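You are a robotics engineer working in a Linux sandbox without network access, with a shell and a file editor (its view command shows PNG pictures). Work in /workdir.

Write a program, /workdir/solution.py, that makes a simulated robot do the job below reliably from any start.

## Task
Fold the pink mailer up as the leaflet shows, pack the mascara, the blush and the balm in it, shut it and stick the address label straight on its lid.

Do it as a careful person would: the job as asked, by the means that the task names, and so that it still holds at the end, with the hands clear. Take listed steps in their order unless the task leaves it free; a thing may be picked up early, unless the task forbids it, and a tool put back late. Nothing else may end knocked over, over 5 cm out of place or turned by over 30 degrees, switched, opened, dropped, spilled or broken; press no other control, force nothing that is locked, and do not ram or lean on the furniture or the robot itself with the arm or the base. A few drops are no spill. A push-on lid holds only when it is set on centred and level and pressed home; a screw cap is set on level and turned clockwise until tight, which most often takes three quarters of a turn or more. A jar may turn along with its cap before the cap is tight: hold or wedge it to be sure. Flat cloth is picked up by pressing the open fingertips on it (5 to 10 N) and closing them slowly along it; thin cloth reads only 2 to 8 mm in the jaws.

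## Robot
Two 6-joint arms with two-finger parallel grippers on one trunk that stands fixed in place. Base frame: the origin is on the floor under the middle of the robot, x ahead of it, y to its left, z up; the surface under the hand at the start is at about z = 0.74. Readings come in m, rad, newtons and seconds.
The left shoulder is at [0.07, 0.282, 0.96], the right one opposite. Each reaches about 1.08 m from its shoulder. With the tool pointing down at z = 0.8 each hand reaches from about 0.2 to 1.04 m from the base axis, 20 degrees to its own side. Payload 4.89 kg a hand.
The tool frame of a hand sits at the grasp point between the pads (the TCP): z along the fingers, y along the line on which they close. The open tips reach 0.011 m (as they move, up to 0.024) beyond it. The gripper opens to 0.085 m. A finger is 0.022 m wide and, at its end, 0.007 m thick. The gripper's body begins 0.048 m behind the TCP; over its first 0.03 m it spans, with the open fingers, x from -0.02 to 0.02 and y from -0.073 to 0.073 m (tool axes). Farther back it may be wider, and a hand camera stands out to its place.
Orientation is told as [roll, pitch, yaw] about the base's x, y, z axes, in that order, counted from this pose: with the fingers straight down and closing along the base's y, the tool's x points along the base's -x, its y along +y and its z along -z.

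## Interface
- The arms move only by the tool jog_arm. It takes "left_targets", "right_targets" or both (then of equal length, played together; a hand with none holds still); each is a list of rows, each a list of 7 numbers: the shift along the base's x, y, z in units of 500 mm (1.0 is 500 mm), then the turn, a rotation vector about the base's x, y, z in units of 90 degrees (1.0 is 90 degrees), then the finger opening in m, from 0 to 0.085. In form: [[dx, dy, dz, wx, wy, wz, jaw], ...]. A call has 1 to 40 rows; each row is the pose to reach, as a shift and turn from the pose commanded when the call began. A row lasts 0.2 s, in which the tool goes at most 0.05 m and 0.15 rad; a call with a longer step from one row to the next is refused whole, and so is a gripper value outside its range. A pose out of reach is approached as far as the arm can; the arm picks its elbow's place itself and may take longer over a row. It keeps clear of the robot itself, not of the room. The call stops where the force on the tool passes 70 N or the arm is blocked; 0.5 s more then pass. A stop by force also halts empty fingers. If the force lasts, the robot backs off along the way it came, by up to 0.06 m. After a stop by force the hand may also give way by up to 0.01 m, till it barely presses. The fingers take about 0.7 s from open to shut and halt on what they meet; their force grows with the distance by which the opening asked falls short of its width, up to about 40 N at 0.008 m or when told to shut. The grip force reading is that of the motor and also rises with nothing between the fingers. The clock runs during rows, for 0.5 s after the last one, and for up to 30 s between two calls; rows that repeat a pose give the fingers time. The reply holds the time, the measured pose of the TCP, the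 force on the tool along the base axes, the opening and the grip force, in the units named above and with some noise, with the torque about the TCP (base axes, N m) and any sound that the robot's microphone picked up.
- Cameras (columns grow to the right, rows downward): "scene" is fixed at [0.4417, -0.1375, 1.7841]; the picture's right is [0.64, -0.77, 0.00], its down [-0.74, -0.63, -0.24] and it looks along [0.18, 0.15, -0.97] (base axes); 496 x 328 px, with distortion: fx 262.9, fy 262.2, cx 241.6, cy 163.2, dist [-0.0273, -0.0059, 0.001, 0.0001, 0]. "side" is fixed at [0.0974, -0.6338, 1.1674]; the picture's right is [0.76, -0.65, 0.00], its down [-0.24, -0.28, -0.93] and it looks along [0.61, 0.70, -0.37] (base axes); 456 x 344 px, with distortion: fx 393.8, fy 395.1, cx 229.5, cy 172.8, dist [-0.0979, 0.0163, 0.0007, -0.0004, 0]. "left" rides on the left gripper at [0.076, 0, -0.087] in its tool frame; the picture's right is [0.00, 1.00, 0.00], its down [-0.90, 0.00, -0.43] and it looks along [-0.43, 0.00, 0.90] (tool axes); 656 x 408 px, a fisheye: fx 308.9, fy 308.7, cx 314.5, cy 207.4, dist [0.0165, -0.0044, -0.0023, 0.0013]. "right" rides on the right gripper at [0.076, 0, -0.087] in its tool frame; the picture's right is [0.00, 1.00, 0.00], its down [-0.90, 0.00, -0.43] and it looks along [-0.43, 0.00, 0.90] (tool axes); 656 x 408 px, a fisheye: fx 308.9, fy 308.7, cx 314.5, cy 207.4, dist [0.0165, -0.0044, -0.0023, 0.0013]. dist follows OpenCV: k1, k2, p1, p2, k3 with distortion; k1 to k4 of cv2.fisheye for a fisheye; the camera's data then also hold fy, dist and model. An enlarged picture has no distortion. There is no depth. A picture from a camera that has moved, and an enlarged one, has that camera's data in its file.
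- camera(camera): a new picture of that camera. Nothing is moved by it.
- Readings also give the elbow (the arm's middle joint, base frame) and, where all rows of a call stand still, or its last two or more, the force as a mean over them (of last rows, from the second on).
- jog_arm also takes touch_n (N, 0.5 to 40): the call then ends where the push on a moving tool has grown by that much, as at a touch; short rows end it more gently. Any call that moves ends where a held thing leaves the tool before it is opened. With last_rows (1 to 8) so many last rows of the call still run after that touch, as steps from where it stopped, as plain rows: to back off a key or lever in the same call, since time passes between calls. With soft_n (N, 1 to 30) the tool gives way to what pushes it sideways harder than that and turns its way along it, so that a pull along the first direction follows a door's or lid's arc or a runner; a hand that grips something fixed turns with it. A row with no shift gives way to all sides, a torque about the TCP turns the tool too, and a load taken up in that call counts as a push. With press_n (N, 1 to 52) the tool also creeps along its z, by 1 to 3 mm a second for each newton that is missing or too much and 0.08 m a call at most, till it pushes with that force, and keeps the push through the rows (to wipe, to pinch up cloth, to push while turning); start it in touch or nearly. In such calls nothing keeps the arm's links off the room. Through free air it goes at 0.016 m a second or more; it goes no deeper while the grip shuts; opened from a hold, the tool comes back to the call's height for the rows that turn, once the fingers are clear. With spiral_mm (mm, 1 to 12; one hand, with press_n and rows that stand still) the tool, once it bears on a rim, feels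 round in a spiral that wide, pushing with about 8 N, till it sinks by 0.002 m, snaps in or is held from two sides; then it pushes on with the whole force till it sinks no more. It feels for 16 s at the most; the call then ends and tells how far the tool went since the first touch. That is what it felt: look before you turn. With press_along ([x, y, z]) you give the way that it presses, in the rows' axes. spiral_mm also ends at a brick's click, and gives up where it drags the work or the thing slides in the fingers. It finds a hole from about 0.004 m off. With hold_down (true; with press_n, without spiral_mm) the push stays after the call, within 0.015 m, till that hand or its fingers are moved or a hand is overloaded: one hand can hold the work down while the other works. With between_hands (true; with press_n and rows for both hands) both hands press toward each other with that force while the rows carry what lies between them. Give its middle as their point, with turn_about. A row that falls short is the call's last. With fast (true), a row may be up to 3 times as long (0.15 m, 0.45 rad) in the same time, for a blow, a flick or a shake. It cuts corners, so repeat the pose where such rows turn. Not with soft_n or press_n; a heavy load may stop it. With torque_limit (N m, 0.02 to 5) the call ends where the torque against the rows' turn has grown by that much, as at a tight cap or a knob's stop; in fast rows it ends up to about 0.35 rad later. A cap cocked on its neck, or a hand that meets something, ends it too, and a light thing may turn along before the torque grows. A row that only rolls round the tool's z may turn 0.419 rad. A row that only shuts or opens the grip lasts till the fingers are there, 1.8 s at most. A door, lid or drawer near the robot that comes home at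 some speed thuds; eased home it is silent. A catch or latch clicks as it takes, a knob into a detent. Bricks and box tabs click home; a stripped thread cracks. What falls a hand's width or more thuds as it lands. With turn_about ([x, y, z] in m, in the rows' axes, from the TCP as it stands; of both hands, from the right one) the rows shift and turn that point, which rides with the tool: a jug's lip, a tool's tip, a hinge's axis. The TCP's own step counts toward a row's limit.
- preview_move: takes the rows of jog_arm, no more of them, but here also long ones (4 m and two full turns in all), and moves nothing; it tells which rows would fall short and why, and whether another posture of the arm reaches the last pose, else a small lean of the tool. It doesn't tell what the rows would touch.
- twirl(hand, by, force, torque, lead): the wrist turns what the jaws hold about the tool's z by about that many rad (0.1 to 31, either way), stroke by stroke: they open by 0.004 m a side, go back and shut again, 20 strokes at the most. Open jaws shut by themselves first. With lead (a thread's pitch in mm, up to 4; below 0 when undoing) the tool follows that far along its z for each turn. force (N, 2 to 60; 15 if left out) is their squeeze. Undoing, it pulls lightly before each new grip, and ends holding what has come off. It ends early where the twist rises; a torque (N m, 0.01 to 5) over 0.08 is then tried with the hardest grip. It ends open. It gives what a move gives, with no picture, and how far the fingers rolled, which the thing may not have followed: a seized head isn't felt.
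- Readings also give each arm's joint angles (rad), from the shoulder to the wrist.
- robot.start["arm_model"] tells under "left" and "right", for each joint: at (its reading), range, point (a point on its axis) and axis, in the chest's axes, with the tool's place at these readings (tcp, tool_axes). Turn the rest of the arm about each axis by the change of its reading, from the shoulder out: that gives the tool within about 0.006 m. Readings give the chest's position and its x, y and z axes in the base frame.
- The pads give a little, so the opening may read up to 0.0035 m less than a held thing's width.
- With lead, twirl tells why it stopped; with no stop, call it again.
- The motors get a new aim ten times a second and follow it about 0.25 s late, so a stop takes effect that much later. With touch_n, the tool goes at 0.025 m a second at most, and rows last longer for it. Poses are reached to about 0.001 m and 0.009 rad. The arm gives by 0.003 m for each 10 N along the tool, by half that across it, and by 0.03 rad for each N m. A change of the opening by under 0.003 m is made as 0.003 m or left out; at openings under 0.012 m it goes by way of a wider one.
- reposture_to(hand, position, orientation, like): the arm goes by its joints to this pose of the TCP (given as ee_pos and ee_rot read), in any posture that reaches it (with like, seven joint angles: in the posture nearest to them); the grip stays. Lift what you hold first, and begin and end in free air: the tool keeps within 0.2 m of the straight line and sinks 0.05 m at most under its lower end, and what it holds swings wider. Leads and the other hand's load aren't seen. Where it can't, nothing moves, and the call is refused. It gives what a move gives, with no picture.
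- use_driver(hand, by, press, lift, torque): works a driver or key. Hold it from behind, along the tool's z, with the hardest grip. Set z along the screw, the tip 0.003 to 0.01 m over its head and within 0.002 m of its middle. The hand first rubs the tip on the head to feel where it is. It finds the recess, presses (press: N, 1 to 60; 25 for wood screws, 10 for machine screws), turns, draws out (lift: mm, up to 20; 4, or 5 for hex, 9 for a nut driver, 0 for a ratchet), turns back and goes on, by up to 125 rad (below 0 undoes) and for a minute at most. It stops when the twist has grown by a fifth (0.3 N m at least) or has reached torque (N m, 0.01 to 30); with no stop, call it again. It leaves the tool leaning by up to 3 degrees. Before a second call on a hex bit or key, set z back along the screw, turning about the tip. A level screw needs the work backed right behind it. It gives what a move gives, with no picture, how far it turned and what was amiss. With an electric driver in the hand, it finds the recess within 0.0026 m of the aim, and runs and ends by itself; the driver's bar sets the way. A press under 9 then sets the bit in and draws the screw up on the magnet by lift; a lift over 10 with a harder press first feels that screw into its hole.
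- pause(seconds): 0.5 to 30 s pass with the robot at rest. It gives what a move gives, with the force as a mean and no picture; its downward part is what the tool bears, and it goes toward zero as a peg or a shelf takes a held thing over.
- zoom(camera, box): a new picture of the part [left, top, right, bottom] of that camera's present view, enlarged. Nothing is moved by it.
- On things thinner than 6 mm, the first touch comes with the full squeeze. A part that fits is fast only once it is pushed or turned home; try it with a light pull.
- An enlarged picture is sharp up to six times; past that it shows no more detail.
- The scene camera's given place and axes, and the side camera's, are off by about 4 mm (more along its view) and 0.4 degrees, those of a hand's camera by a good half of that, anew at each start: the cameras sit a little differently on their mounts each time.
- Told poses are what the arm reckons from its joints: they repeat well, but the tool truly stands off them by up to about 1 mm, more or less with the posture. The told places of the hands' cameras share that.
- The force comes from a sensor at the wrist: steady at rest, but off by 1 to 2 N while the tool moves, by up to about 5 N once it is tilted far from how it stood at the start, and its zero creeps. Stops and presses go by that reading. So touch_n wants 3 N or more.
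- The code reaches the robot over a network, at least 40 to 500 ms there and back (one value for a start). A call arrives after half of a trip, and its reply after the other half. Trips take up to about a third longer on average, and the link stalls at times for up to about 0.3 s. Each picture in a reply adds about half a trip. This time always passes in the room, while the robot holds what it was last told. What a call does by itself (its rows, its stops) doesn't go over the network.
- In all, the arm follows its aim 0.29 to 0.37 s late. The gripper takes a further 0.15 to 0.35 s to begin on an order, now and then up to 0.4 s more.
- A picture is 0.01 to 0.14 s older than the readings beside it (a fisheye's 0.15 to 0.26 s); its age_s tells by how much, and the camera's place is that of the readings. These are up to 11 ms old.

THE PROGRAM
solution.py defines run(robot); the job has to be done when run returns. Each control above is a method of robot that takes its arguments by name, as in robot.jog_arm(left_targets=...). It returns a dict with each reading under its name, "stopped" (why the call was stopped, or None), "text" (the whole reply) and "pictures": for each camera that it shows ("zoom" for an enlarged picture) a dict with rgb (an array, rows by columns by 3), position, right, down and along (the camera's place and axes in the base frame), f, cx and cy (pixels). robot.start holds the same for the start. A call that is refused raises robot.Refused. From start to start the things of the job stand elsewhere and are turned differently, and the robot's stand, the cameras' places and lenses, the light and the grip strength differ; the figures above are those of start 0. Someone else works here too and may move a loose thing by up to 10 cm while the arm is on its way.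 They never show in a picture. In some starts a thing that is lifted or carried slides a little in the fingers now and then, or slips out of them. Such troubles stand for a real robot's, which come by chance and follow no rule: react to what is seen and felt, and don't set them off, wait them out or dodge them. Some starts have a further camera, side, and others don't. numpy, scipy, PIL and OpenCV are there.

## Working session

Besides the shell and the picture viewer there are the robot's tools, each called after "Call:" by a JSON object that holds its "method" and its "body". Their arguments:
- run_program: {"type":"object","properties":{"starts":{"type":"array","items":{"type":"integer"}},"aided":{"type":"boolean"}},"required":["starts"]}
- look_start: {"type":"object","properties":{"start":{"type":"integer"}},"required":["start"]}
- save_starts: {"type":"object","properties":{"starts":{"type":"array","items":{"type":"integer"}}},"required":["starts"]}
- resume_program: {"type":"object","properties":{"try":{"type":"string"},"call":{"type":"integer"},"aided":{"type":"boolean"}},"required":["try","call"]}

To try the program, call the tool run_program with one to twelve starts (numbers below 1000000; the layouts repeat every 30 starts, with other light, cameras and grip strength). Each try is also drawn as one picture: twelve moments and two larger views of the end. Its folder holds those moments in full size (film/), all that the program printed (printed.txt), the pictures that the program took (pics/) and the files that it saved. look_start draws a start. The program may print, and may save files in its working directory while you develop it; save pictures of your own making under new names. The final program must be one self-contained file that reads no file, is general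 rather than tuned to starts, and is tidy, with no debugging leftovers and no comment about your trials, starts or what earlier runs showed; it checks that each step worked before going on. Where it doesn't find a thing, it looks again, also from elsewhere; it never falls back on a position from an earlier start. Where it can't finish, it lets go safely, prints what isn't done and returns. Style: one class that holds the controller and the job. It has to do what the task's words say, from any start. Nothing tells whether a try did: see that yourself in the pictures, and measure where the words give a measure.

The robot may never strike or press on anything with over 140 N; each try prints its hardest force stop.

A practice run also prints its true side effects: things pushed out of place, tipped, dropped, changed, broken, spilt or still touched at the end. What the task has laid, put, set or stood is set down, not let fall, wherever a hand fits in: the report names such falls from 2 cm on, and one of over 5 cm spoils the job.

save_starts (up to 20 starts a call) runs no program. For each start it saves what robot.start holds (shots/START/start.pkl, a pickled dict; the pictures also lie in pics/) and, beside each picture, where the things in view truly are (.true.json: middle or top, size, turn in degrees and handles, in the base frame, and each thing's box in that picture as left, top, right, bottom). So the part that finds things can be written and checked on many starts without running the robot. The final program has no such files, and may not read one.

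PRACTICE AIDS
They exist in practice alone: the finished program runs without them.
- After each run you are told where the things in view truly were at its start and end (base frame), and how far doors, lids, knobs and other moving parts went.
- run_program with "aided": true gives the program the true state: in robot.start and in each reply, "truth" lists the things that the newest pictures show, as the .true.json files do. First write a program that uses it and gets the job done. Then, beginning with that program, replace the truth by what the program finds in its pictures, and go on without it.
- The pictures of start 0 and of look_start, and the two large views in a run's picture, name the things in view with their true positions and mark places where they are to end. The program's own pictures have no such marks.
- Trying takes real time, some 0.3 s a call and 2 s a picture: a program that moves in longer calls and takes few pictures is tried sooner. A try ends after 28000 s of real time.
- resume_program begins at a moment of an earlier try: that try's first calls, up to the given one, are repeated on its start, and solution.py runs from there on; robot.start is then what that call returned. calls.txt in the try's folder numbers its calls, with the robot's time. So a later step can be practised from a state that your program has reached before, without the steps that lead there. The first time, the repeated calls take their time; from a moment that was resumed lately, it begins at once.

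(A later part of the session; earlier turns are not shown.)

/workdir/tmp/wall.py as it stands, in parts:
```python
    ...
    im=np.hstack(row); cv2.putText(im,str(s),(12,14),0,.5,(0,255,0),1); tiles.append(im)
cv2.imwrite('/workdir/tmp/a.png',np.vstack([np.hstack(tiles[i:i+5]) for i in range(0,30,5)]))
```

```bash
cd /workdir && sed -n 1,330p solution.py
```

```text
"""Fold a mailer box, pack three cosmetics in it, shut it and stick the address label on its lid.

Lengths are in mm and angles in degrees. A place is (x, y, bearing) on the table, in the base frame.
Points of a thing are given in its own frame, with z counted from the table top. The mailer's frame
sits in the middle of its base, with X to its right and Y toward its lid.
"""
import re
from contextlib import suppress
from functools import partial

import cv2
import numpy as np
from scipy.ndimage import binary_opening
from scipy.optimize import least_squares
from scipy.spatial import cKDTree
from scipy.spatial.transform import Rotation

X, Y, Z = np.eye(3)
DOWN = np.diag([-1.0, 1.0, -1.0])
SIDE = {"left": -1, "right": 1}
OTHER = {"left": "right", "right": "left"}
OUTWARD = {"left": 180, "right": 0}

TABLE_TOP = 740
FACING = -90  # bearing of a thing whose front faces the robot
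HIGH = 290  # fingertips at this height clear the upright lid
WORK_Y = range(20, 111, 10)  # the mailer is worked on as far from the wall as the label feeder allows
FRONT_DEPTH = 100  # with the base this far behind the table's edge, the front wall juts out
SIDES_DEPTH = 18  # with the base here, the front corners of both side flaps jut out
LOCK_DEPTH = 85  # with the base here, the box cannot tip over the table's edge
EARS_X = 475  # nearer than this, an arm that reaches for a front ear meets the robot
PACK_X = 640  # far enough out for the hands to lean toward the robot
FAR = np.array([945, 480])  # beyond this x or y, an upright hand nears the end of its reach or the wall
STROKE = 60  # how far two hands can turn the flat mailer in one go
GRIP_HEIGHT = 7
EAR_REST = 55
FLAP_REST = 18
ROLL_LEAN = 34  # leant so far, a hand that pinches a side wall reaches its top with the palm
HANDOVER = 37  # the arms that pinch the wings can follow the lid this far
GIVE = 30  # a loaded arm may stand off its aim by nearly this much
TRIES = 4
STEP_TRIES = 7
PIVOT = np.array([0, 50, 0])  # middle of the flat mailer
LID_HINGE = np.array([0, 61.5, 64.7])
LID_LENGTH = 119
LID_TOP = 66

# Length, width, height, and the spot (X, Y) in the mailer; packed in this order.
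ITEMS = {"blush": (66, 44, 17, (-4, 8)), "mascara": (95, 32, 18, (-55, 4)), "balm": (44, 44, 16, (54, -14))}
LABEL_SIZE = (91, 96)
LABEL_PINCH = 35  # how far in front of the label's middle the fingertips hold it
FEEDER_SIZE = (120, 118)
FEEDER_TOP = 75
FEEDER_BEHIND_LABEL = 34.5
BEARINGS = {"mailer": range(-180, 180, 5), "label": range(-150, -29, 5), "balm": [FACING]}


def sin(degrees):
    return np.sin(np.radians(degrees))


def cos(degrees):
    return np.cos(np.radians(degrees))


def wrap(degrees, period=360):
    return (degrees + period / 2) % period - period / 2


def turn(axis, degrees):
    return Rotation.from_rotvec(np.radians(degrees) * np.asarray(axis, float)).as_matrix()


def heading(degrees):
    return np.array([cos(degrees), sin(degrees), 0])


def forward(degrees):
    """Direction tipped from straight up toward the mailer's front."""
    return np.array([0, -sin(degrees), cos(degrees)])


def to_base(place, points):
    return np.asarray(points, float) @ turn(Z, place[2]).T + [place[0], place[1], TABLE_TOP]


def to_local(place, points):
    return (np.asarray(points, float) - [place[0], place[1], TABLE_TOP]) @ turn(Z, place[2])


def outline(corners, z=0.0):
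    """Points every few mm round a level polygon."""
    corners = np.array([(x, y, z) for x, y in corners])
    sides = zip(corners, np.roll(corners, -1, axis=0))
    return np.vstack([np.linspace(a, b, int(np.linalg.norm(b - a) / 4) + 1, endpoint=False) for a, b in sides])


def rectangle(size, z=0.0, y=0.0):
    return outline(np.array([(-1, -1), (1, -1), (1, 1), (-1, 1)]) * size / 2 + (0, y), z)


def mailer_panels():
    """Name -> (parent, point on the hinge, direction away from the hinge, outline) of the flat mailer."""
    def across(half):
        return half + [(-x, y) for x, y in half[::-1]]

    def along(half):
        return half + [(x, -y) for x, y in half[::-1]]

    ear = [(99.5, 64.5), (157, 64.5), (157, 106), (133, 120), (99.5, 122)]
    wing = [(93 + w, 127 + w * w / 55) for w in np.linspace(0, 53, 8)] + [(146, 219), (93, 237)]
    tuck_corner = [(67.5 + 20 * cos(a), 281.5 + 20 * sin(a)) for a in range(0, 91, 15)]
    front = [(2, -113), (8, -116), (11, -124), (100, -124), (100, -61.5)]
    inner = [(173, 58), (234, 56), (234, 43), (237, 41), (237, 23), (234, 21)]
    panels = {
        "base": (None, 0, Y, across([(103, -61.5), (103, 61.5)])),
        "front wall": ("base", 61.5, -Y, across(front)),
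        "back wall": ("base", 61.5, Y, across([(100, 61.5), (100, 125)])),
        "lid": ("back wall", 125, Y, across([(93, 125), (93, 244)])),
        "tuck flap": ("lid", 244, Y, across([(87.5, 244)] + tuck_corner)),
    }
    for side, sign in SIDE.items():
        for name, parent, hinge, corners in (
                ("front ear", "front wall", 99.5, [(x, -y) for x, y in ear]),
                ("back ear", "back wall", 99.5, ear),
                ("lid wing", "lid", 93, wing),
                ("outer wall", "base", 103, along([(103, 63), (166.5, 63)])),
                ("wall top", f"{side} outer wall", 166.5, along([(166.5, 61), (173, 59)])),
                ("inner wall", f"{side} wall top", 173, along(inner))):
            panels[f"{side} {name}"] = (parent, hinge, sign * X, [(sign * x, y) for x, y in corners])
    return {name: (parent, hinge * away + 1.2 * Z, away, outline(corners, 1.2))
            for name, (parent, hinge, away, corners) in panels.items()}


PANELS = mailer_panels()
FLAT = np.vstack([rim for *_, rim in PANELS.values()])[::3]
# The parts of the feeder's black top that show to the left of the label, to its right and behind it.
FEEDER_RIMS = [rectangle((6, 100), y=35) - 53 * X, rectangle((6, 100), y=35) + 53 * X, rectangle((110, 34), y=71)]


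class MailerJob:
    """Controller and job. A step that goes wrong raises RuntimeError; the caller looks and tries again."""

    def __init__(self, robot):
        self.robot = robot
        self.reply = robot.start
        self.aim = {hand: self.measured(hand) for hand in SIDE}
        self.jaw = {hand: min(85, self.width(hand)) for hand in SIDE}
        self.clicks = 0
        self.mounts = {camera: np.zeros(6) for camera in ("scene", "left", "right")}
        self.places = {}
        self.folds = dict.fromkeys(PANELS, 0.0)
        self.unchecked = []
        self.last_look = (None, [])
        self.table_edge = None
        self.work_y = WORK_Y[0]
        self.twist = 0
        self.smoothed = False

    # ------------------------------------------------------------------ moving

    def measured(self, hand):
        axes = Rotation.from_euler("xyz", self.reply[f"{hand}_ee_rot"]).as_matrix() @ DOWN
        return np.array(self.reply[f"{hand}_ee_pos"]) * 1000, axes

    def width(self, hand):
        return self.reply[f"{hand}_gripper_width"] * 1000

    def load(self, hand):
        """Force with which the hand presses down."""
        return self.reply[f"{hand}_wrist_force"][2]

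    @staticmethod
    def overhang(jaw):
        """How far the fingertips reach beyond the grasp point at this opening."""
        return np.interp(jaw or 0, [0, 15, 30, 50, 70, 85], [24, 24.3, 23.3, 21, 16.2, 11])

    def fingertip(self, hand):
        position, axes = self.measured(hand)
        return to_local(self.places["mailer"], position + axes[:, 2] * self.overhang(self.width(hand)))

    def oriented(self, tip, wrist, camera, jaw=None, place=None):
        """Pose with the fingertips at tip, and the wrist and the camera in the given directions."""
        place = self.places["mailer"] if place is None else place
        camera = camera - wrist * (camera @ wrist)
        camera = camera / np.linalg.norm(camera)
        axes = turn(Z, place[2]) @ np.column_stack([camera, np.cross(camera, wrist), -wrist])
        return to_base(place, tip) - axes[:, 2] * self.overhang(jaw), axes, jaw

    def pose(self, tip, cam=-90, lean=(0, 0), jaw=None, place=None):
        """Pose of an upright hand with its camera at bearing cam, then leant (toward bearing, by degrees)."""
        tilt = turn(heading(lean[0] + 90), lean[1])
        return self.oriented(tip, tilt @ Z, tilt @ heading(cam), jaw, place)

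    def raised(self, hand, by, jaw=None):
        position, axes = self.aim[hand]
        return position + by * Z, axes, jaw

    def rows(self, paths, step, swing):
        """Cut the hands' lists of poses into rows that keep in step with each other."""
        rows = {hand: [(*self.aim[hand], self.jaw[hand])] for hand in paths}
        for index in range(max(map(len, paths.values()))):
            legs = {}
            for hand, path in paths.items():
                position, axes, jaw = path[min(index, len(path) - 1)]
                start, start_axes, start_jaw = rows[hand][-1]
                spin = Rotation.from_matrix(axes @ start_axes.T).as_rotvec()
                legs[hand] = position - start, spin, start_jaw if jaw is None else jaw
            count = int(np.ceil(max(max(np.linalg.norm(shift) / step, np.linalg.norm(spin) / swing, 1)
                                    for shift, spin, _ in legs.values())))
            for hand, (shift, spin, jaw) in legs.items():
                start, start_axes, _ = rows[hand][-1]
                rows[hand] += [(start + shift * t, Rotation.from_rotvec(spin * t).as_matrix() @ start_axes, jaw)
                               for t in np.arange(1, count + 1) / count]
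        return {hand: poses[1:] for hand, poses in rows.items()}

    def targets(self, hand, rows):
        start, start_axes = self.aim[hand]
        return [[*((position - start) / 500).tolist(),
                 *(Rotation.from_matrix(axes @ start_axes.T).as_rotvec() / (np.pi / 2)).tolist(),
                 float(jaw) / 1000] for position, axes, jaw in rows]

    def move(self, paths, step=40, swing=0.13, rest=0, carrying=False, **options):
        """Take each hand through a pose or a list of poses. Tells whether a touch ended the move."""
        paths = {hand: path if isinstance(path, list) else [path] for hand, path in paths.items()}
        rows = {hand: poses + poses[-1:] * rest for hand, poses in self.rows(paths, step, swing).items()}
        done, total = 0, max(map(len, rows.values()))
        while done < total:
            part = {hand: poses[done:done + 40] for hand, poses in rows.items()}
            targets = {f"{hand}_targets": self.targets(hand, poses) for hand, poses in part.items()}
            self.reply = self.robot.jog_arm(**targets, **options)
            self.clicks += "".join(re.findall(r"heard:.*", self.reply["text"])).count("click")
            stopped = self.reply["stopped"]
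            misses = [self.settle(hand, poses[-1], stopped or "press_n" in options)
                      for hand, poses in part.items()]
            if not stopped:
                if max(misses) > GIVE:
                    raise RuntimeError("a pose was out of reach")
                done += 40
            elif "left the tool" in stopped and not carrying:
                # Fingers that only push a flap are taken for holding it.
                done += max(1, int(re.search(r"row (\d+)", stopped).group(1)) - 1)
            elif "touch_n" in options and "changed" in stopped:
                return True
            else:
                raise RuntimeError(stopped)
        return False

    def settle(self, hand, pose, interrupted):
        """Note where the hand is aimed after a call, and tell by how much it missed the pose."""
        position, axes, self.jaw[hand] = pose
        miss = np.linalg.norm(self.measured(hand)[0] - position)
        free = np.linalg.norm(self.reply[f"{hand}_wrist_force"]) < 2.5
        adrift = interrupted or miss > GIVE or (free and miss > 1.6)
        self.aim[hand] = self.measured(hand) if adrift else (position, axes)
        return miss

    def grip(self, hands, jaw, rest=2):
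        """Set the jaws. An arm eases off while it lets go of a load, but its commanded pose stays."""
        aim = dict(self.aim)
        self.move({hand: self.raised(hand, 0, jaw) for hand in hands}, rest=rest)
        self.aim = aim

    def hold_down(self, hand, x, y, lean, cam=-90):
        """Pin the card to the table with shut fingertips; the push stays on until let_go."""
        spots = [self.pose((x, y, z), cam, lean, jaw=0) for z in (HIGH, 8 + 5.4 * sin(lean[1]))]
        self.move({hand: spots}, rest=1)
        self.move({hand: self.raised(hand, 0)}, rest=6, press_n=25, press_along=[0, 0, -1], hold_down=True)
        if self.load(hand) < 12 or not -3 < self.fingertip(hand)[2] < 11:
            raise RuntimeError("the card is not pinned to the table")

    def let_go(self, hand):
        self.move({hand: self.raised(hand, 45)}, rest=1)
        self.aim[hand] = self.measured(hand)

    def rise(self, hands=tuple(SIDE)):
        """Lift the hands straight up, clear of everything on the table."""
        gaps = {hand: TABLE_TOP + HIGH - self.aim[hand][0][2] for hand in hands}
        paths = {hand: self.raised(hand, gap) for hand, gap in gaps.items() if gap > 30}
        if paths:
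            self.move(paths)

    def make_way(self):
        """Take both hands high up to the sides of the work place, with their cameras toward the robot."""
        place = (max(500, self.places["mailer"][0]), self.work_y, FACING)
        self.rise()
        self.move({hand: self.pose((sign * 240, 0, HIGH), place=place) for hand, sign in SIDE.items()})

    def back_off(self):
        """Draw both hands out along their fingers, the one that holds the work last, and take them aside."""
        for hand in sorted(SIDE, key=self.load):
            position, axes = self.aim[hand]
            if position[2] < TABLE_TOP + HIGH - 30:
                with suppress(RuntimeError, self.robot.Refused):
                    if self.width(hand) > 1.5:
                        self.grip([hand], min(85, self.width(hand) + 14))
                    self.move({hand: (position - 70 * axes[:, 2], axes, None)}, step=15, rest=1)
                self.aim[hand] = self.measured(hand)
        for hand in SIDE:
            with suppress(RuntimeError, self.robot.Refused):
                self.rise([hand])
        if "mailer" in self.places:
            with suppress(RuntimeError, self.robot.Refused):
                self.make_way()
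    # ------------------------------------------------------------------ seeing

    def picture(self, camera):
        return self.developed(camera, self.robot.camera(camera=camera)["pictures"][camera])

    @staticmethod
    def developed(camera, shot):
        """Add a map for each colour that is looked for, scaled so that 1 is the threshold."""
        image = cv2.GaussianBlur(np.asarray(shot["rgb"], np.float32), (0, 0), 0.8) + 2
        pixels = image[::4, ::4].reshape(-1, 3)
        pixels = pixels[pixels.max(axis=1) < 250]
        chroma, cast = np.log(pixels[:, ::2] / pixels[:, 1:2]), np.zeros(2)
        for width in (0.2, 0.12, 0.06, 0.06):
            weight = pixels[:, 1] ** 2 * np.exp(-((chroma - cast) ** 2).sum(axis=1) / (2 * width ** 2))
            cast = weight @ chroma / weight.sum()
        red, green, blue = np.moveaxis(image / np.exp([cast[0], 0, cast[1]]).astype(np.float32), -1, 0)
        total = red + green + blue + 30
        light = green / np.float32(np.percentile(green, 80))
        pink = (red - green - 1.5 * np.maximum(green - blue, 0)) / total / 0.042
        maps = {"light": light, "mailer": pink, "label": light / 0.55, "stuck label": 2 - pink,
                "mascara": np.minimum(red - green, green - blue) / total / 0.033,
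                "blush": (green - np.maximum(red, blue)) / total / 0.025,
                "balm": (blue - np.maximum(red, green)) / total / 0.04}
        # The gap between the black fingers would pass for the label on its black feeder.
        maps["label"][int(shot["cy"] + 0.1 * shot["f"]):] = np.nan
        return {**shot, "camera": camera, "maps": maps, "eye": np.array(shot["position"]) * 1000,
```

View /workdir/runs/084_start1208/film.png

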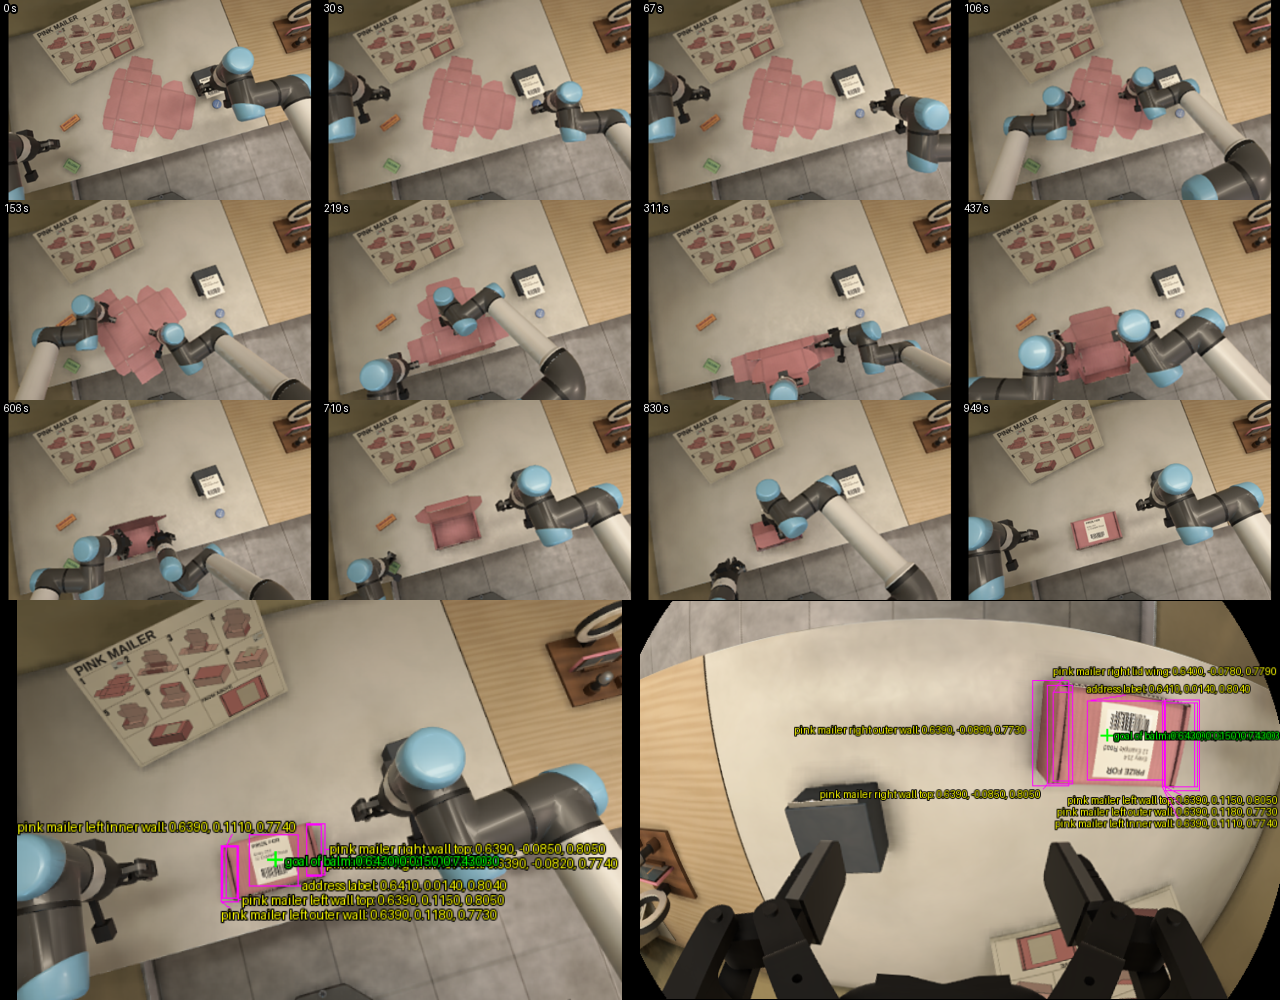

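```bash
cd /workdir && ls runs/084_start1200/film && python3 -c "
import cv2
print(cv2.imread('runs/084_start1200/film.png').shape)"; for s in 1204 1208 1210; do echo == $s; cat runs/084_start$s/printed.txt; done
```

```text
00_0s.png
01_27s.png
02_57s.png
03_96s.png
04_128s.png
05_170s.png
06_215s.png
07_274s.png
08_348s.png
09_482s.png
10_599s.png
11_724s.png
(1000, 1280, 3)
== 1204
Could not pack the mascara: the mascara is not in the fingers
== 1208
Could not make room for the mailer: stopped in row 4 (right hand): the held thing left the tool; the commanded pose is now the measured one
== 1210
Could not pack the mascara: the mascara is not in the fingers
```

```bash
cd /workdir && cat > tmp/ends.py <<'E'
import sys,glob,cv2,numpy as np,os
ims=[]
for d in sorted(glob.glob(f'runs/{int(sys.argv[1]):03d}_*')):
    f=sorted(glob.glob(d+'/film/*'))[-1]
    im=cv2.imread(f); 
    im=cv2.resize(im,(480,int(480*im.shape[0]/im.shape[1])),interpolation=cv2.INTER_AREA)
    im=cv2.resize(im,(480,320))
    if im.mean()<110: im=cv2.convertScaleAbs(im,alpha=min(1.8,115/im.mean()))
    cv2.putText(im,os.path.basename(d),(4,16),0,.5,(0,255,255),1); ims.append(im)
while len(ims)%3: ims.append(np.zeros_like(ims[0]))
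cv2.imwrite('tmp/a.png',np.vstack([np.hstack(ims[i:i+3]) for i in range(0,len(ims),3)]))
E
python3 tmp/ends.py 84
```

```text
(no output)
```

View /workdir/tmp/a.png

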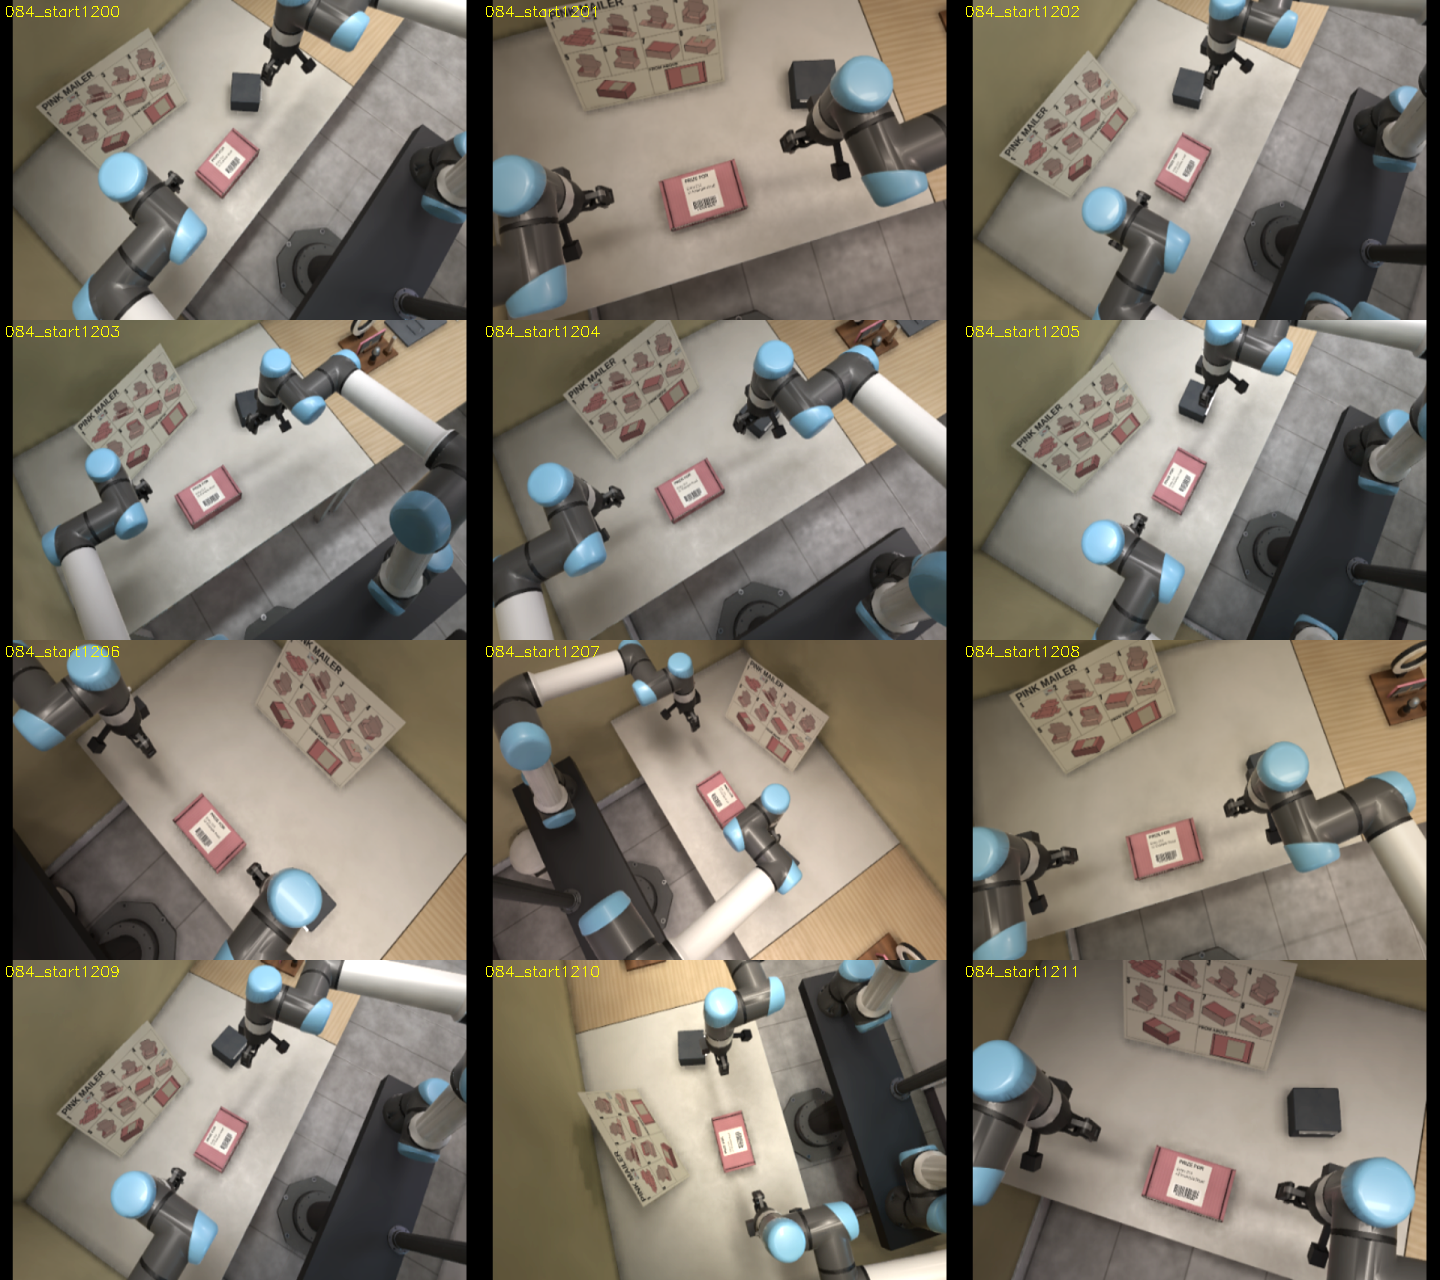

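Call:
{"method": "run_program", "body": {"starts": [1212,1213,1214,1215,1216,1217,1218,1219,1220,1221,1222,1223]}}

```text
start 1212: the program ran to its end; ended at 694 s after 310 calls; force stops 0; side effects: none; picture: runs/085_start1212/film.png
truly, at the start (base frame, m): pink mailer middle [0.632, 0.118, 0.741], turned -83.0 degrees; mascara middle [0.597, 0.447, 0.749], turned -145.0 degrees; pink mailer inside top [0.636, 0.119, 0.743], turned -83.0 degrees; blush middle [0.753, 0.364, 0.748], turned -148.0 degrees; balm middle [0.639, -0.183, 0.748], turned -3.0 degrees; address label middle [0.618, -0.328, 0.815], turned -119.0 degrees; label feeder middle [0.649, -0.344, 0.777], turned -119.0 degrees; pink mailer right inner wall middle [0.657, -0.084, 0.741], turned to 0.0 degrees (shut 90.0, open 0.0); pink mailer right front ear middle [0.557, -0.019, 0.741], turned to -0.0 degrees (shut 90.0, open 0.0); pink mailer right wall top middle [0.653, -0.05, 0.741], turned to 0.0 degrees (shut 90.0, open 0.0); pink mailer right outer wall middle [0.648, -0.016, 0.741], turned to 0.0 degrees (shut 90.0, open 0.0); pink mailer left inner wall middle [0.606, 0.321, 0.741], turned to 0.0 degrees (shut 90.0, open 0.0); pink mailer left wall top middle [0.611, 0.287, 0.741], turned to 0.0 degrees (shut 90.0, open 0.0); pink mailer left front ear middle [0.525, 0.233, 0.741], turned to -0.0 degrees (shut 90.0, open 0.0); pink mailer left outer wall middle [0.615, 0.252, 0.741], turned to 0.0 degrees (shut 90.0, open 0.0); pink mailer right back ear middle [0.739, 0.003, 0.741], turned to 0.0 degrees (shut 90.0, open 0.0)
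truly, at the end (base frame, m): pink mailer middle [0.639, 0.027, 0.741], turned -90.0 degrees; mascara middle [0.639, 0.086, 0.752], turned -179.0 degrees; pink mailer inside top [0.643, 0.027, 0.743], turned -90.0 degrees; blush middle [0.644, 0.028, 0.751], turned 180.0 degrees; balm middle [0.62, -0.024, 0.751], turned -64.0 degrees; address label middle [0.642, 0.026, 0.804], turned -90.0 degrees; pink mailer right wall top middle [0.639, -0.073, 0.805], turned to 89.2 degrees (shut 90.0, open 0.0); pink mailer left wall top middle [0.639, 0.127, 0.805], turned to 86.2 degrees (shut 90.0, open 0.0); label feeder middle [0.649, -0.344, 0.777], turned -119.0 degrees; pink mailer right outer wall middle [0.639, -0.077, 0.773], turned to 89.6 degrees (shut 90.0, open 0.0); pink mailer right lid wing middle [0.64, -0.065, 0.779], turned to 89.0 degrees (shut 90.0, open 0.0); pink mailer left outer wall middle [0.639, 0.131, 0.773], turned to 89.6 degrees (shut 90.0, open 0.0); pink mailer left lid wing middle [0.639, 0.119, 0.779], turned to 89.0 degrees (shut 90.0, open 0.0); pink mailer right inner wall middle [0.639, -0.069, 0.774], turned to 90.2 degrees (shut 90.0, open 0.0); pink mailer right front ear middle [0.605, -0.073, 0.772], turned to 89.5 degrees (shut 90.0, open 0.0); pink mailer left inner wall middle [0.639, 0.123, 0.774], turned to 93.1 degrees (shut 90.0, open 0.0)
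truly, parts that move: pink mailer right inner wall turns from 90 (shut) to 0 (open) degrees: 0 at the start, 0 to 108.9 on the way, 90.2 at the end; pink mailer right front ear turns from 90 (shut) to 0 (open) degrees: -0 at the start, -0.3 to 138.3 on the way, 89.5 at the end; pink mailer right wall top turns from 90 (shut) to 0 (open) degrees: 0 at the start, 0 to 99.4 on the way, 89.2 at the end; pink mailer right outer wall turns from 90 (shut) to 0 (open) degrees: 0 at the start, 0 to 90.4 on the way, 89.6 at the end; pink mailer left inner wall turns from 90 (shut) to 0 (open) degrees: 0 at the start, 0 to 110 on the way, 93.1 at the end; pink mailer left wall top turns from 90 (shut) to 0 (open) degrees: 0 at the start, 0 to 96.9 on the way, 86.2 at the end; pink mailer left front ear turns from 90 (shut) to 0 (open) degrees: -0 at the start, -0.3 to 141.1 on the way, 89.5 at the end; pink mailer left outer wall turns from 90 (shut) to 0 (open) degrees: 0 at the start, 0 to 102.1 on the way, 89.6 at the end

start 1213: the program ran to its end; ended at 735 s after 345 calls; force stops 0; side effects: none; picture: runs/085_start1213/film.png
truly, at the start (base frame, m): pink mailer middle [0.546, 0.097, 0.741], turned -108.0 degrees; mascara middle [0.74, 0.313, 0.749], turned 124.0 degrees; pink mailer inside top [0.55, 0.096, 0.743], turned -108.0 degrees; blush middle [0.475, 0.353, 0.748], turned 41.0 degrees; balm middle [0.487, -0.218, 0.748], turned -38.0 degrees; address label middle [0.58, -0.31, 0.815], turned -70.0 degrees; label feeder middle [0.613, -0.298, 0.777], turned -70.0 degrees; pink mailer left wall top middle [0.599, 0.258, 0.741], turned to 0.0 degrees (shut 90.0, open 0.0); pink mailer left inner wall middle [0.61, 0.291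, 0.741], turned to 0.0 degrees (shut 90.0, open 0.0); pink mailer right inner wall middle [0.483, -0.097, 0.741], turned to 0.0 degrees (shut 90.0, open 0.0); pink mailer left front ear middle [0.499, 0.247, 0.741], turned to -0.0 degrees (shut 90.0, open 0.0); pink mailer left outer wall middle [0.588, 0.225, 0.741], turned to 0.0 degrees (shut 90.0, open 0.0); pink mailer right wall top middle [0.494, -0.065, 0.741], turned to 0.0 degrees (shut 90.0, open 0.0); pink mailer right back ear middle [0.594, -0.053, 0.741], turned to 0.0 degrees (shut 90.0, open 0.0); pink mailer right outer wall middle [0.504, -0.031, 0.741], turned to 0.0 degrees (shut 90.0, open 0.0); pink mailer left back ear middle [0.673, 0.19, 0.741], turned to 0.0 degrees (shut 90.0, open 0.0)
truly, at the end (base frame, m): pink mailer middle [0.638, 0.058, 0.741], turned -90.0 degrees; mascara middle [0.641, 0.117, 0.752], turned -179.0 degrees; pink mailer inside top [0.642, 0.058, 0.743], turned -90.0 degrees; blush middle [0.646, 0.064, 0.751], turned -2.0 degrees; balm middle [0.621, -0.001, 0.751], turned 7.0 degrees; address label middle [0.642, 0.057, 0.804], turned -90.0 degrees; pink mailer right wall top middle [0.638, -0.043, 0.805], turned to 89.5 degrees (shut 90.0, open 0.0); pink mailer left wall top middle [0.638, 0.158, 0.805], turned to 87.6 degrees (shut 90.0, open 0.0); label feeder middle [0.613, -0.298, 0.777], turned -70.0 degrees; pink mailer right outer wall middle [0.638, -0.046, 0.773], turned to 89.6 degrees (shut 90.0, open 0.0); pink mailer right lid wing middle [0.639, -0.035, 0.779], turned to 89.0 degrees (shut 90.0, open 0.0); pink mailer left outer wall middle [0.638, 0.161, 0.773], turned to 89.6 degrees (shut 90.0, open 0.0); pink mailer left lid wing middle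 [0.639, 0.15, 0.779], turned to 89.0 degrees (shut 90.0, open 0.0); pink mailer right inner wall middle [0.638, -0.039, 0.774], turned to 89.9 degrees (shut 90.0, open 0.0); pink mailer left inner wall middle [0.638, 0.154, 0.774], turned to 91.8 degrees (shut 90.0, open 0.0); pink mailer right front ear middle [0.604, -0.043, 0.772], turned to 89.5 degrees (shut 90.0, open 0.0)
truly, parts that move: pink mailer left wall top turns from 90 (shut) to 0 (open) degrees: 0 at the start, -0.1 to 92.1 on the way, 87.6 at the end; pink mailer left inner wall turns from 90 (shut) to 0 (open) degrees: 0 at the start, 0 to 109.7 on the way, 91.8 at the end; pink mailer right inner wall turns from 90 (shut) to 0 (open) degrees: 0 at the start, 0 to 108.2 on the way, 89.9 at the end; pink mailer left front ear turns from 90 (shut) to 0 (open) degrees: -0 at the start, -1.4 to 141.1 on the way, 89.5 at the end; pink mailer left outer wall turns from 90 (shut) to 0 (open) degrees: 0 at the start, 0 to 102.5 on the way, 89.6 at the end; pink mailer right wall top turns from 90 (shut) to 0 (open) degrees: 0 at the start, -0.1 to 99.5 on the way, 89.5 at the end; pink mailer right back ear turns from 90 (shut) to 0 (open) degrees: 0 at the start, -0.8 to 137.2 on the way, 89.5 at the end; pink mailer right outer wall turns from 90 (shut) to 0 (open) degrees: 0 at the start, 0 to 90.4 on the way, 89.6 at the end

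start 1214: the program ran to its end; ended at 799 s after 349 calls; force stops 0; side effects: none; picture: runs/085_start1214/film.png
truly, at the start (base frame, m): pink mailer middle [0.658, 0.011, 0.741], turned -69.0 degrees; mascara middle [0.836, 0.354, 0.749], turned 80.0 degrees; pink mailer inside top [0.662, 0.013, 0.743], turned -69.0 degrees; blush middle [0.606, 0.342, 0.748], turned -39.0 degrees; balm middle [0.866, -0.134, 0.748], turned -162.0 degrees; address label middle [0.772, -0.293, 0.815], turned -107.0 degrees; pink mailer right front ear middle [0.619, -0.141, 0.741], turned to -0.0 degrees (shut 90.0, open 0.0); pink mailer right inner wall middle [0.732, -0.179, 0.741], turned to 0.0 degrees (shut 90.0, open 0.0); pink mailer right wall top middle [0.72, -0.147, 0.741], turned to 0.0 degrees (shut 90.0, open 0.0); pink mailer left inner wall middle [0.584, 0.202, 0.741], turned to 0.0 degrees (shut 90.0, open 0.0); pink mailer right outer wall middle [0.707, -0.114, 0.741], turned to 0.0 degrees (shut 90.0, open 0.0); label feeder middle [0.806, -0.303, 0.777], turned -107.0 degrees; pink mailer left back ear middle [0.698, 0.163, 0.741], turned to 0.0 degrees (shut 90.0, open 0.0); pink mailer left wall top middle [0.597, 0.17, 0.741], turned to 0.0 degrees (shut 90.0, open 0.0); pink mailer left lid wing middle [0.789, 0.186, 0.741], turned to 0.0 degrees (shut 90.0, open 0.0); pink mailer left outer wall middle [0.609, 0.137, 0.741], turned to 0.0 degrees (shut 90.0, open 0.0)
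truly, at the end (base frame, m): pink mailer middle [0.638, 0.019, 0.741], turned -90.0 degrees; mascara middle [0.641, 0.08, 0.752], turned 0.0 degrees; pink mailer inside top [0.642, 0.019, 0.743], turned -90.0 degrees; blush middle [0.646, 0.025, 0.751], turned -2.0 degrees; balm middle [0.62, -0.04, 0.751], turned -145.0 degrees; address label middle [0.641, 0.019, 0.804], turned -90.0 degrees; pink mailer right wall top middle [0.637, -0.081, 0.805], turned to 87.7 degrees (shut 90.0, open 0.0); pink mailer left wall top middle [0.638, 0.119, 0.805], turned to 86.8 degrees (shut 90.0, open 0.0); pink mailer right outer wall middle [0.637, -0.085, 0.773], turned to 89.6 degrees (shut 90.0, open 0.0); pink mailer right lid wing middle [0.638, -0.073, 0.779], turned to 89.0 degrees (shut 90.0, open 0.0); pink mailer left outer wall middle [0.638, 0.122, 0.773], turned to 89.6 degrees (shut 90.0, open 0.0); pink mailer left lid wing middle [0.639, 0.111, 0.779], turned to 89.0 degrees (shut 90.0, open 0.0); pink mailer right inner wall middle [0.637, -0.077, 0.774], turned to 91.6 degrees (shut 90.0, open 0.0); pink mailer left inner wall middle [0.638, 0.115, 0.774], turned to 92.6 degrees (shut 90.0, open 0.0); pink mailer right back ear middle [0.671, -0.081, 0.771], turned to 89.5 degrees (shut 90.0, open 0.0); pink mailer right front ear middle [0.603, -0.081, 0.772], turned to 89.5 degrees (shut 90.0, open 0.0)
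truly, parts that move: pink mailer right front ear turns from 90 (shut) to 0 (open) degrees: -0 at the start, -0.9 to 138.8 on the way, 89.5 at the end; pink mailer right inner wall turns from 90 (shut) to 0 (open) degrees: 0 at the start, 0 to 109.2 on the way, 91.6 at the end; pink mailer right wall top turns from 90 (shut) to 0 (open) degrees: 0 at the start, 0 to 99.4 on the way, 87.7 at the end; pink mailer left inner wall turns from 90 (shut) to 0 (open) degrees: 0 at the start, 0 to 103.5 on the way, 92.6 at the end; pink mailer right outer wall turns from 90 (shut) to 0 (open) degrees: 0 at the start, 0 to 90.4 on the way, 89.6 at the end; pink mailer left back ear turns from 90 (shut) to 0 (open) degrees: 0 at the start, -0.7 to 138.4 on the way, 89.5 at the end; pink mailer left wall top turns from 90 (shut) to 0 (open) degrees: 0 at the start, 0 to 94.2 on the way, 86.8 at the end; pink mailer left lid wing turns from 90 (shut) to 0 (open) degrees: 0 at the start, 0 to 99.9 on the way, 89 at the end
Could not pack the mascara: the fingers came down on the mascara or beside it

start 1215: the program ran to its end; ended at 794 s after 351 calls; force stops 0; side effects: none; picture: runs/085_start1215/film.png
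truly, at the start (base frame, m): pink mailer middle [0.57, 0.02, 0.741], turned -120.0 degrees; mascara middle [0.815, 0.411, 0.749], turned 126.0 degrees; pink mailer inside top [0.574, 0.018, 0.743], turned -120.0 degrees; blush middle [0.793, 0.19, 0.748], turned -176.0 degrees; balm middle [0.601, -0.296, 0.748], turned -73.0 degrees; address label middle [0.701, -0.328, 0.815], turned -60.0 degrees; pink mailer left front ear middle [0.555, 0.176, 0.741], turned to -0.0 degrees (shut 90.0, open 0.0); pink mailer right back ear middle [0.585, -0.137, 0.741], turned to 0.0 degrees (shut 90.0, open 0.0); pink mailer right lid wing middle [0.672, -0.173, 0.741], turned to 0.0 degrees (shut 90.0, open 0.0); pink mailer left outer wall middle [0.638, 0.136, 0.741], turned to 0.0 degrees (shut 90.0, open 0.0); pink mailer front wall middle [0.49, 0.067, 0.741], turned to 0.0 degrees (shut 90.0, open 0.0); pink mailer left wall top middle [0.656, 0.166, 0.741], turned to 0.0 degrees (shut 90.0, open 0.0); pink mailer left inner wall middle [0.673, 0.196, 0.741], turned to 0.0 degrees (shut 90.0, open 0.0); label feeder middle [0.731, -0.311, 0.777], turned -60.0 degrees; pink mailer right wall top middle [0.485, -0.127, 0.741], turned to 0.0 degrees (shut 90.0, open 0.0); pink mailer right inner wall middle [0.467, -0.157, 0.741], turned to 0.0 degrees (shut 90.0, open 0.0)
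truly, at the end (base frame, m): pink mailer middle [0.638, 0.017, 0.741], turned -91.0 degrees; mascara middle [0.644, 0.076, 0.752], turned 179.0 degrees; pink mailer inside top [0.642, 0.017, 0.743], turned -91.0 degrees; blush middle [0.645, 0.02, 0.751], turned 178.0 degrees; balm middle [0.619, -0.038, 0.751], turned -40.0 degrees; address label middle [0.641, 0.017, 0.804], turned -91.0 degrees; pink mailer right wall top middle [0.637, -0.083, 0.805], turned to 88.2 degrees (shut 90.0, open 0.0); pink mailer left wall top middle [0.64, 0.117, 0.805], turned to 87.2 degrees (shut 90.0, open 0.0); label feeder middle [0.731, -0.311, 0.777], turned -60.0 degrees; pink mailer right outer wall middle [0.637, -0.087, 0.773], turned to 89.6 degrees (shut 90.0, open 0.0); pink mailer right lid wing middle [0.638, -0.075, 0.779], turned to 89.0 degrees (shut 90.0, open 0.0); pink mailer left outer wall middle [0.64, 0.12, 0.773], turned to 89.6 degrees (shut 90.0, open 0.0); pink mailer left lid wing middle [0.641, 0.109, 0.779], turned to 89.0 degrees (shut 90.0, open 0.0); pink mailer right inner wall middle [0.637, -0.079, 0.774], turned to 91.1 degrees (shut 90.0, open 0.0); pink mailer left inner wall middle [0.64, 0.113, 0.774], turned to 92.1 degrees (shut 90.0, open 0.0); pink mailer right back ear middle [0.67, -0.084, 0.771], turned to 89.5 degrees (shut 90.0, open 0.0)
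truly, parts that move: pink mailer left front ear turns from 90 (shut) to 0 (open) degrees: -0 at the start, -1.1 to 140.6 on the way, 89.5 at the end; pink mailer right back ear turns from 90 (shut) to 0 (open) degrees: 0 at the start, -0.8 to 138 on the way, 89.5 at the end; pink mailer right lid wing turns from 90 (shut) to 0 (open) degrees: 0 at the start, -0.2 to 99.3 on the way, 89 at the end; pink mailer left outer wall turns from 90 (shut) to 0 (open) degrees: 0 at the start, 0 to 101.9 on the way, 89.6 at the end; pink mailer front wall turns from 90 (shut) to 0 (open) degrees: 0 at the start, 0 to 134.8 on the way, 89.3 at the end; pink mailer left wall top turns from 90 (shut) to 0 (open) degrees: 0 at the start, -0.1 to 97.1 on the way, 87.2 at the end; pink mailer left inner wall turns from 90 (shut) to 0 (open) degrees: 0 at the start, 0 to 109.3 on the way, 92.1 at the end; pink mailer right wall top turns from 90 (shut) to 0 (open) degrees: 0 at the start, -0.2 to 99.7 on the way, 88.2 at the end

start 1216: the program ran to its end; ended at 741 s after 355 calls; force stops 0; side effects: none; picture: runs/085_start1216/film.png
truly, at the start (base frame, m): pink mailer middle [0.621, 0.057, 0.741], turned -134.0 degrees; mascara middle [0.703, 0.435, 0.749], turned -174.0 degrees; pink mailer inside top [0.624, 0.054, 0.743], turned -134.0 degrees; blush middle [0.521, 0.284, 0.748], turned -148.0 degrees; balm middle [0.532, -0.201, 0.748], turned -155.0 degrees; address label middle [0.849, -0.274, 0.815], turned -78.0 degrees; pink mailer left front ear middle [0.644, 0.212, 0.741], turned to -0.0 degrees (shut 90.0, open 0.0); pink mailer front wall middle [0.555, 0.122, 0.741], turned to 0.0 degrees (shut 90.0, open 0.0); pink mailer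 right inner wall middle [0.479, -0.089, 0.741], turned to 0.0 degrees (shut 90.0, open 0.0); pink mailer right back ear middle [0.598, -0.098, 0.741], turned to 0.0 degrees (shut 90.0, open 0.0); pink mailer right wall top middle [0.503, -0.065, 0.741], turned to 0.0 degrees (shut 90.0, open 0.0); pink mailer right lid wing middle [0.674, -0.155, 0.741], turned to 0.0 degrees (shut 90.0, open 0.0); pink mailer right outer wall middle [0.527, -0.04, 0.741], turned to 0.0 degrees (shut 90.0, open 0.0); pink mailer left outer wall middle [0.715, 0.154, 0.741], turned to 0.0 degrees (shut 90.0, open 0.0); pink mailer left wall top middle [0.74, 0.179, 0.741], turned to 0.0 degrees (shut 90.0, open 0.0); pink mailer left inner wall middle [0.764, 0.204, 0.741], turned to 0.0 degrees (shut 90.0, open 0.0)
truly, at the end (base frame, m): pink mailer middle [0.641, 0.018, 0.741], turned -90.0 degrees; mascara middle [0.644, 0.078, 0.752], turned 180.0 degrees; pink mailer inside top [0.645, 0.018, 0.743], turned -90.0 degrees; blush middle [0.649, 0.021, 0.751], turned 180.0 degrees; balm middle [0.622, -0.041, 0.751], turned -153.0 degrees; address label middle [0.644, 0.018, 0.804], turned -91.0 degrees; pink mailer right wall top middle [0.64, -0.082, 0.805], turned to 88.0 degrees (shut 90.0, open 0.0); pink mailer left wall top middle [0.641, 0.118, 0.805], turned to 84.1 degrees (shut 90.0, open 0.0); pink mailer right outer wall middle [0.64, -0.085, 0.773], turned to 89.6 degrees (shut 90.0, open 0.0); pink mailer right lid wing middle [0.641, -0.074, 0.779], turned to 89.0 degrees (shut 90.0, open 0.0); pink mailer left outer wall middle [0.641, 0.122, 0.773], turned to 89.6 degrees (shut 90.0, open 0.0); pink mailer left lid wing middle [0.642, 0.111, 0.779], turned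 to 89.0 degrees (shut 90.0, open 0.0); pink mailer right inner wall middle [0.64, -0.078, 0.774], turned to 91.4 degrees (shut 90.0, open 0.0); pink mailer left inner wall middle [0.641, 0.115, 0.774], turned to 95.2 degrees (shut 90.0, open 0.0); pink mailer right back ear middle [0.674, -0.082, 0.771], turned to 89.5 degrees (shut 90.0, open 0.0); pink mailer right front ear middle [0.606, -0.082, 0.772], turned to 89.5 degrees (shut 90.0, open 0.0)
truly, parts that move: pink mailer left front ear turns from 90 (shut) to 0 (open) degrees: -0 at the start, -0.4 to 141.2 on the way, 89.5 at the end; pink mailer front wall turns from 90 (shut) to 0 (open) degrees: 0 at the start, 0 to 134.3 on the way, 89.3 at the end; pink mailer right inner wall turns from 90 (shut) to 0 (open) degrees: 0 at the start, 0 to 101 on the way, 91.4 at the end; pink mailer right back ear turns from 90 (shut) to 0 (open) degrees: 0 at the start, -0.8 to 135.4 on the way, 89.5 at the end; pink mailer right wall top turns from 90 (shut) to 0 (open) degrees: 0 at the start, 0 to 99.4 on the way, 88 at the end; pink mailer right lid wing turns from 90 (shut) to 0 (open) degrees: 0 at the start, -0.1 to 99.1 on the way, 89 at the end; pink mailer right outer wall turns from 90 (shut) to 0 (open) degrees: 0 at the start, 0 to 90.4 on the way, 89.6 at the end; pink mailer left outer wall turns from 90 (shut) to 0 (open) degrees: 0 at the start, 0 to 102.2 on the way, 89.6 at the end

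start 1217: the program ran to its end; ended at 822 s after 360 calls; force stops 0; side effects: none; picture: runs/085_start1217/film.png
truly, at the start (base frame, m): pink mailer middle [0.538, 0.089, 0.741], turned -114.0 degrees; mascara middle [0.522, 0.401, 0.749], turned 87.0 degrees; pink mailer inside top [0.542, 0.087, 0.743], turned -114.0 degrees; blush middle [0.781, 0.501, 0.748], turned 50.0 degrees; balm middle [0.58, -0.165, 0.748], turned 158.0 degrees; address label middle [0.619, -0.312, 0.815], turned -71.0 degrees; pink mailer right back ear middle [0.571, -0.065, 0.741], turned to 0.0 degrees (shut 90.0, open 0.0); pink mailer right wall top middle [0.47, -0.067, 0.741], turned to 0.0 degrees (shut 90.0, open 0.0); pink mailer right outer wall middle [0.484, -0.035, 0.741], turned to 0.0 degrees (shut 90.0, open 0.0); pink mailer right inner wall middle [0.456, -0.098, 0.741], turned to 0.0 degrees (shut 90.0, open 0.0); pink mailer right lid wing middle [0.661, -0.092, 0.741], turned to 0.0 degrees (shut 90.0, open 0.0); pink mailer back wall middle [0.624, 0.051, 0.741], turned to -0.0 degrees (shut 90.0, open 0.0); pink mailer left front ear middle [0.506, 0.242, 0.741], turned to -0.0 degrees (shut 90.0, open 0.0); pink mailer left inner wall middle [0.621, 0.275, 0.741], turned to 0.0 degrees (shut 90.0, open 0.0); pink mailer right front ear middle [0.403, 0.009, 0.741], turned to -0.0 degrees (shut 90.0, open 0.0); pink mailer left wall top middle [0.607, 0.244, 0.741], turned to 0.0 degrees (shut 90.0, open 0.0)
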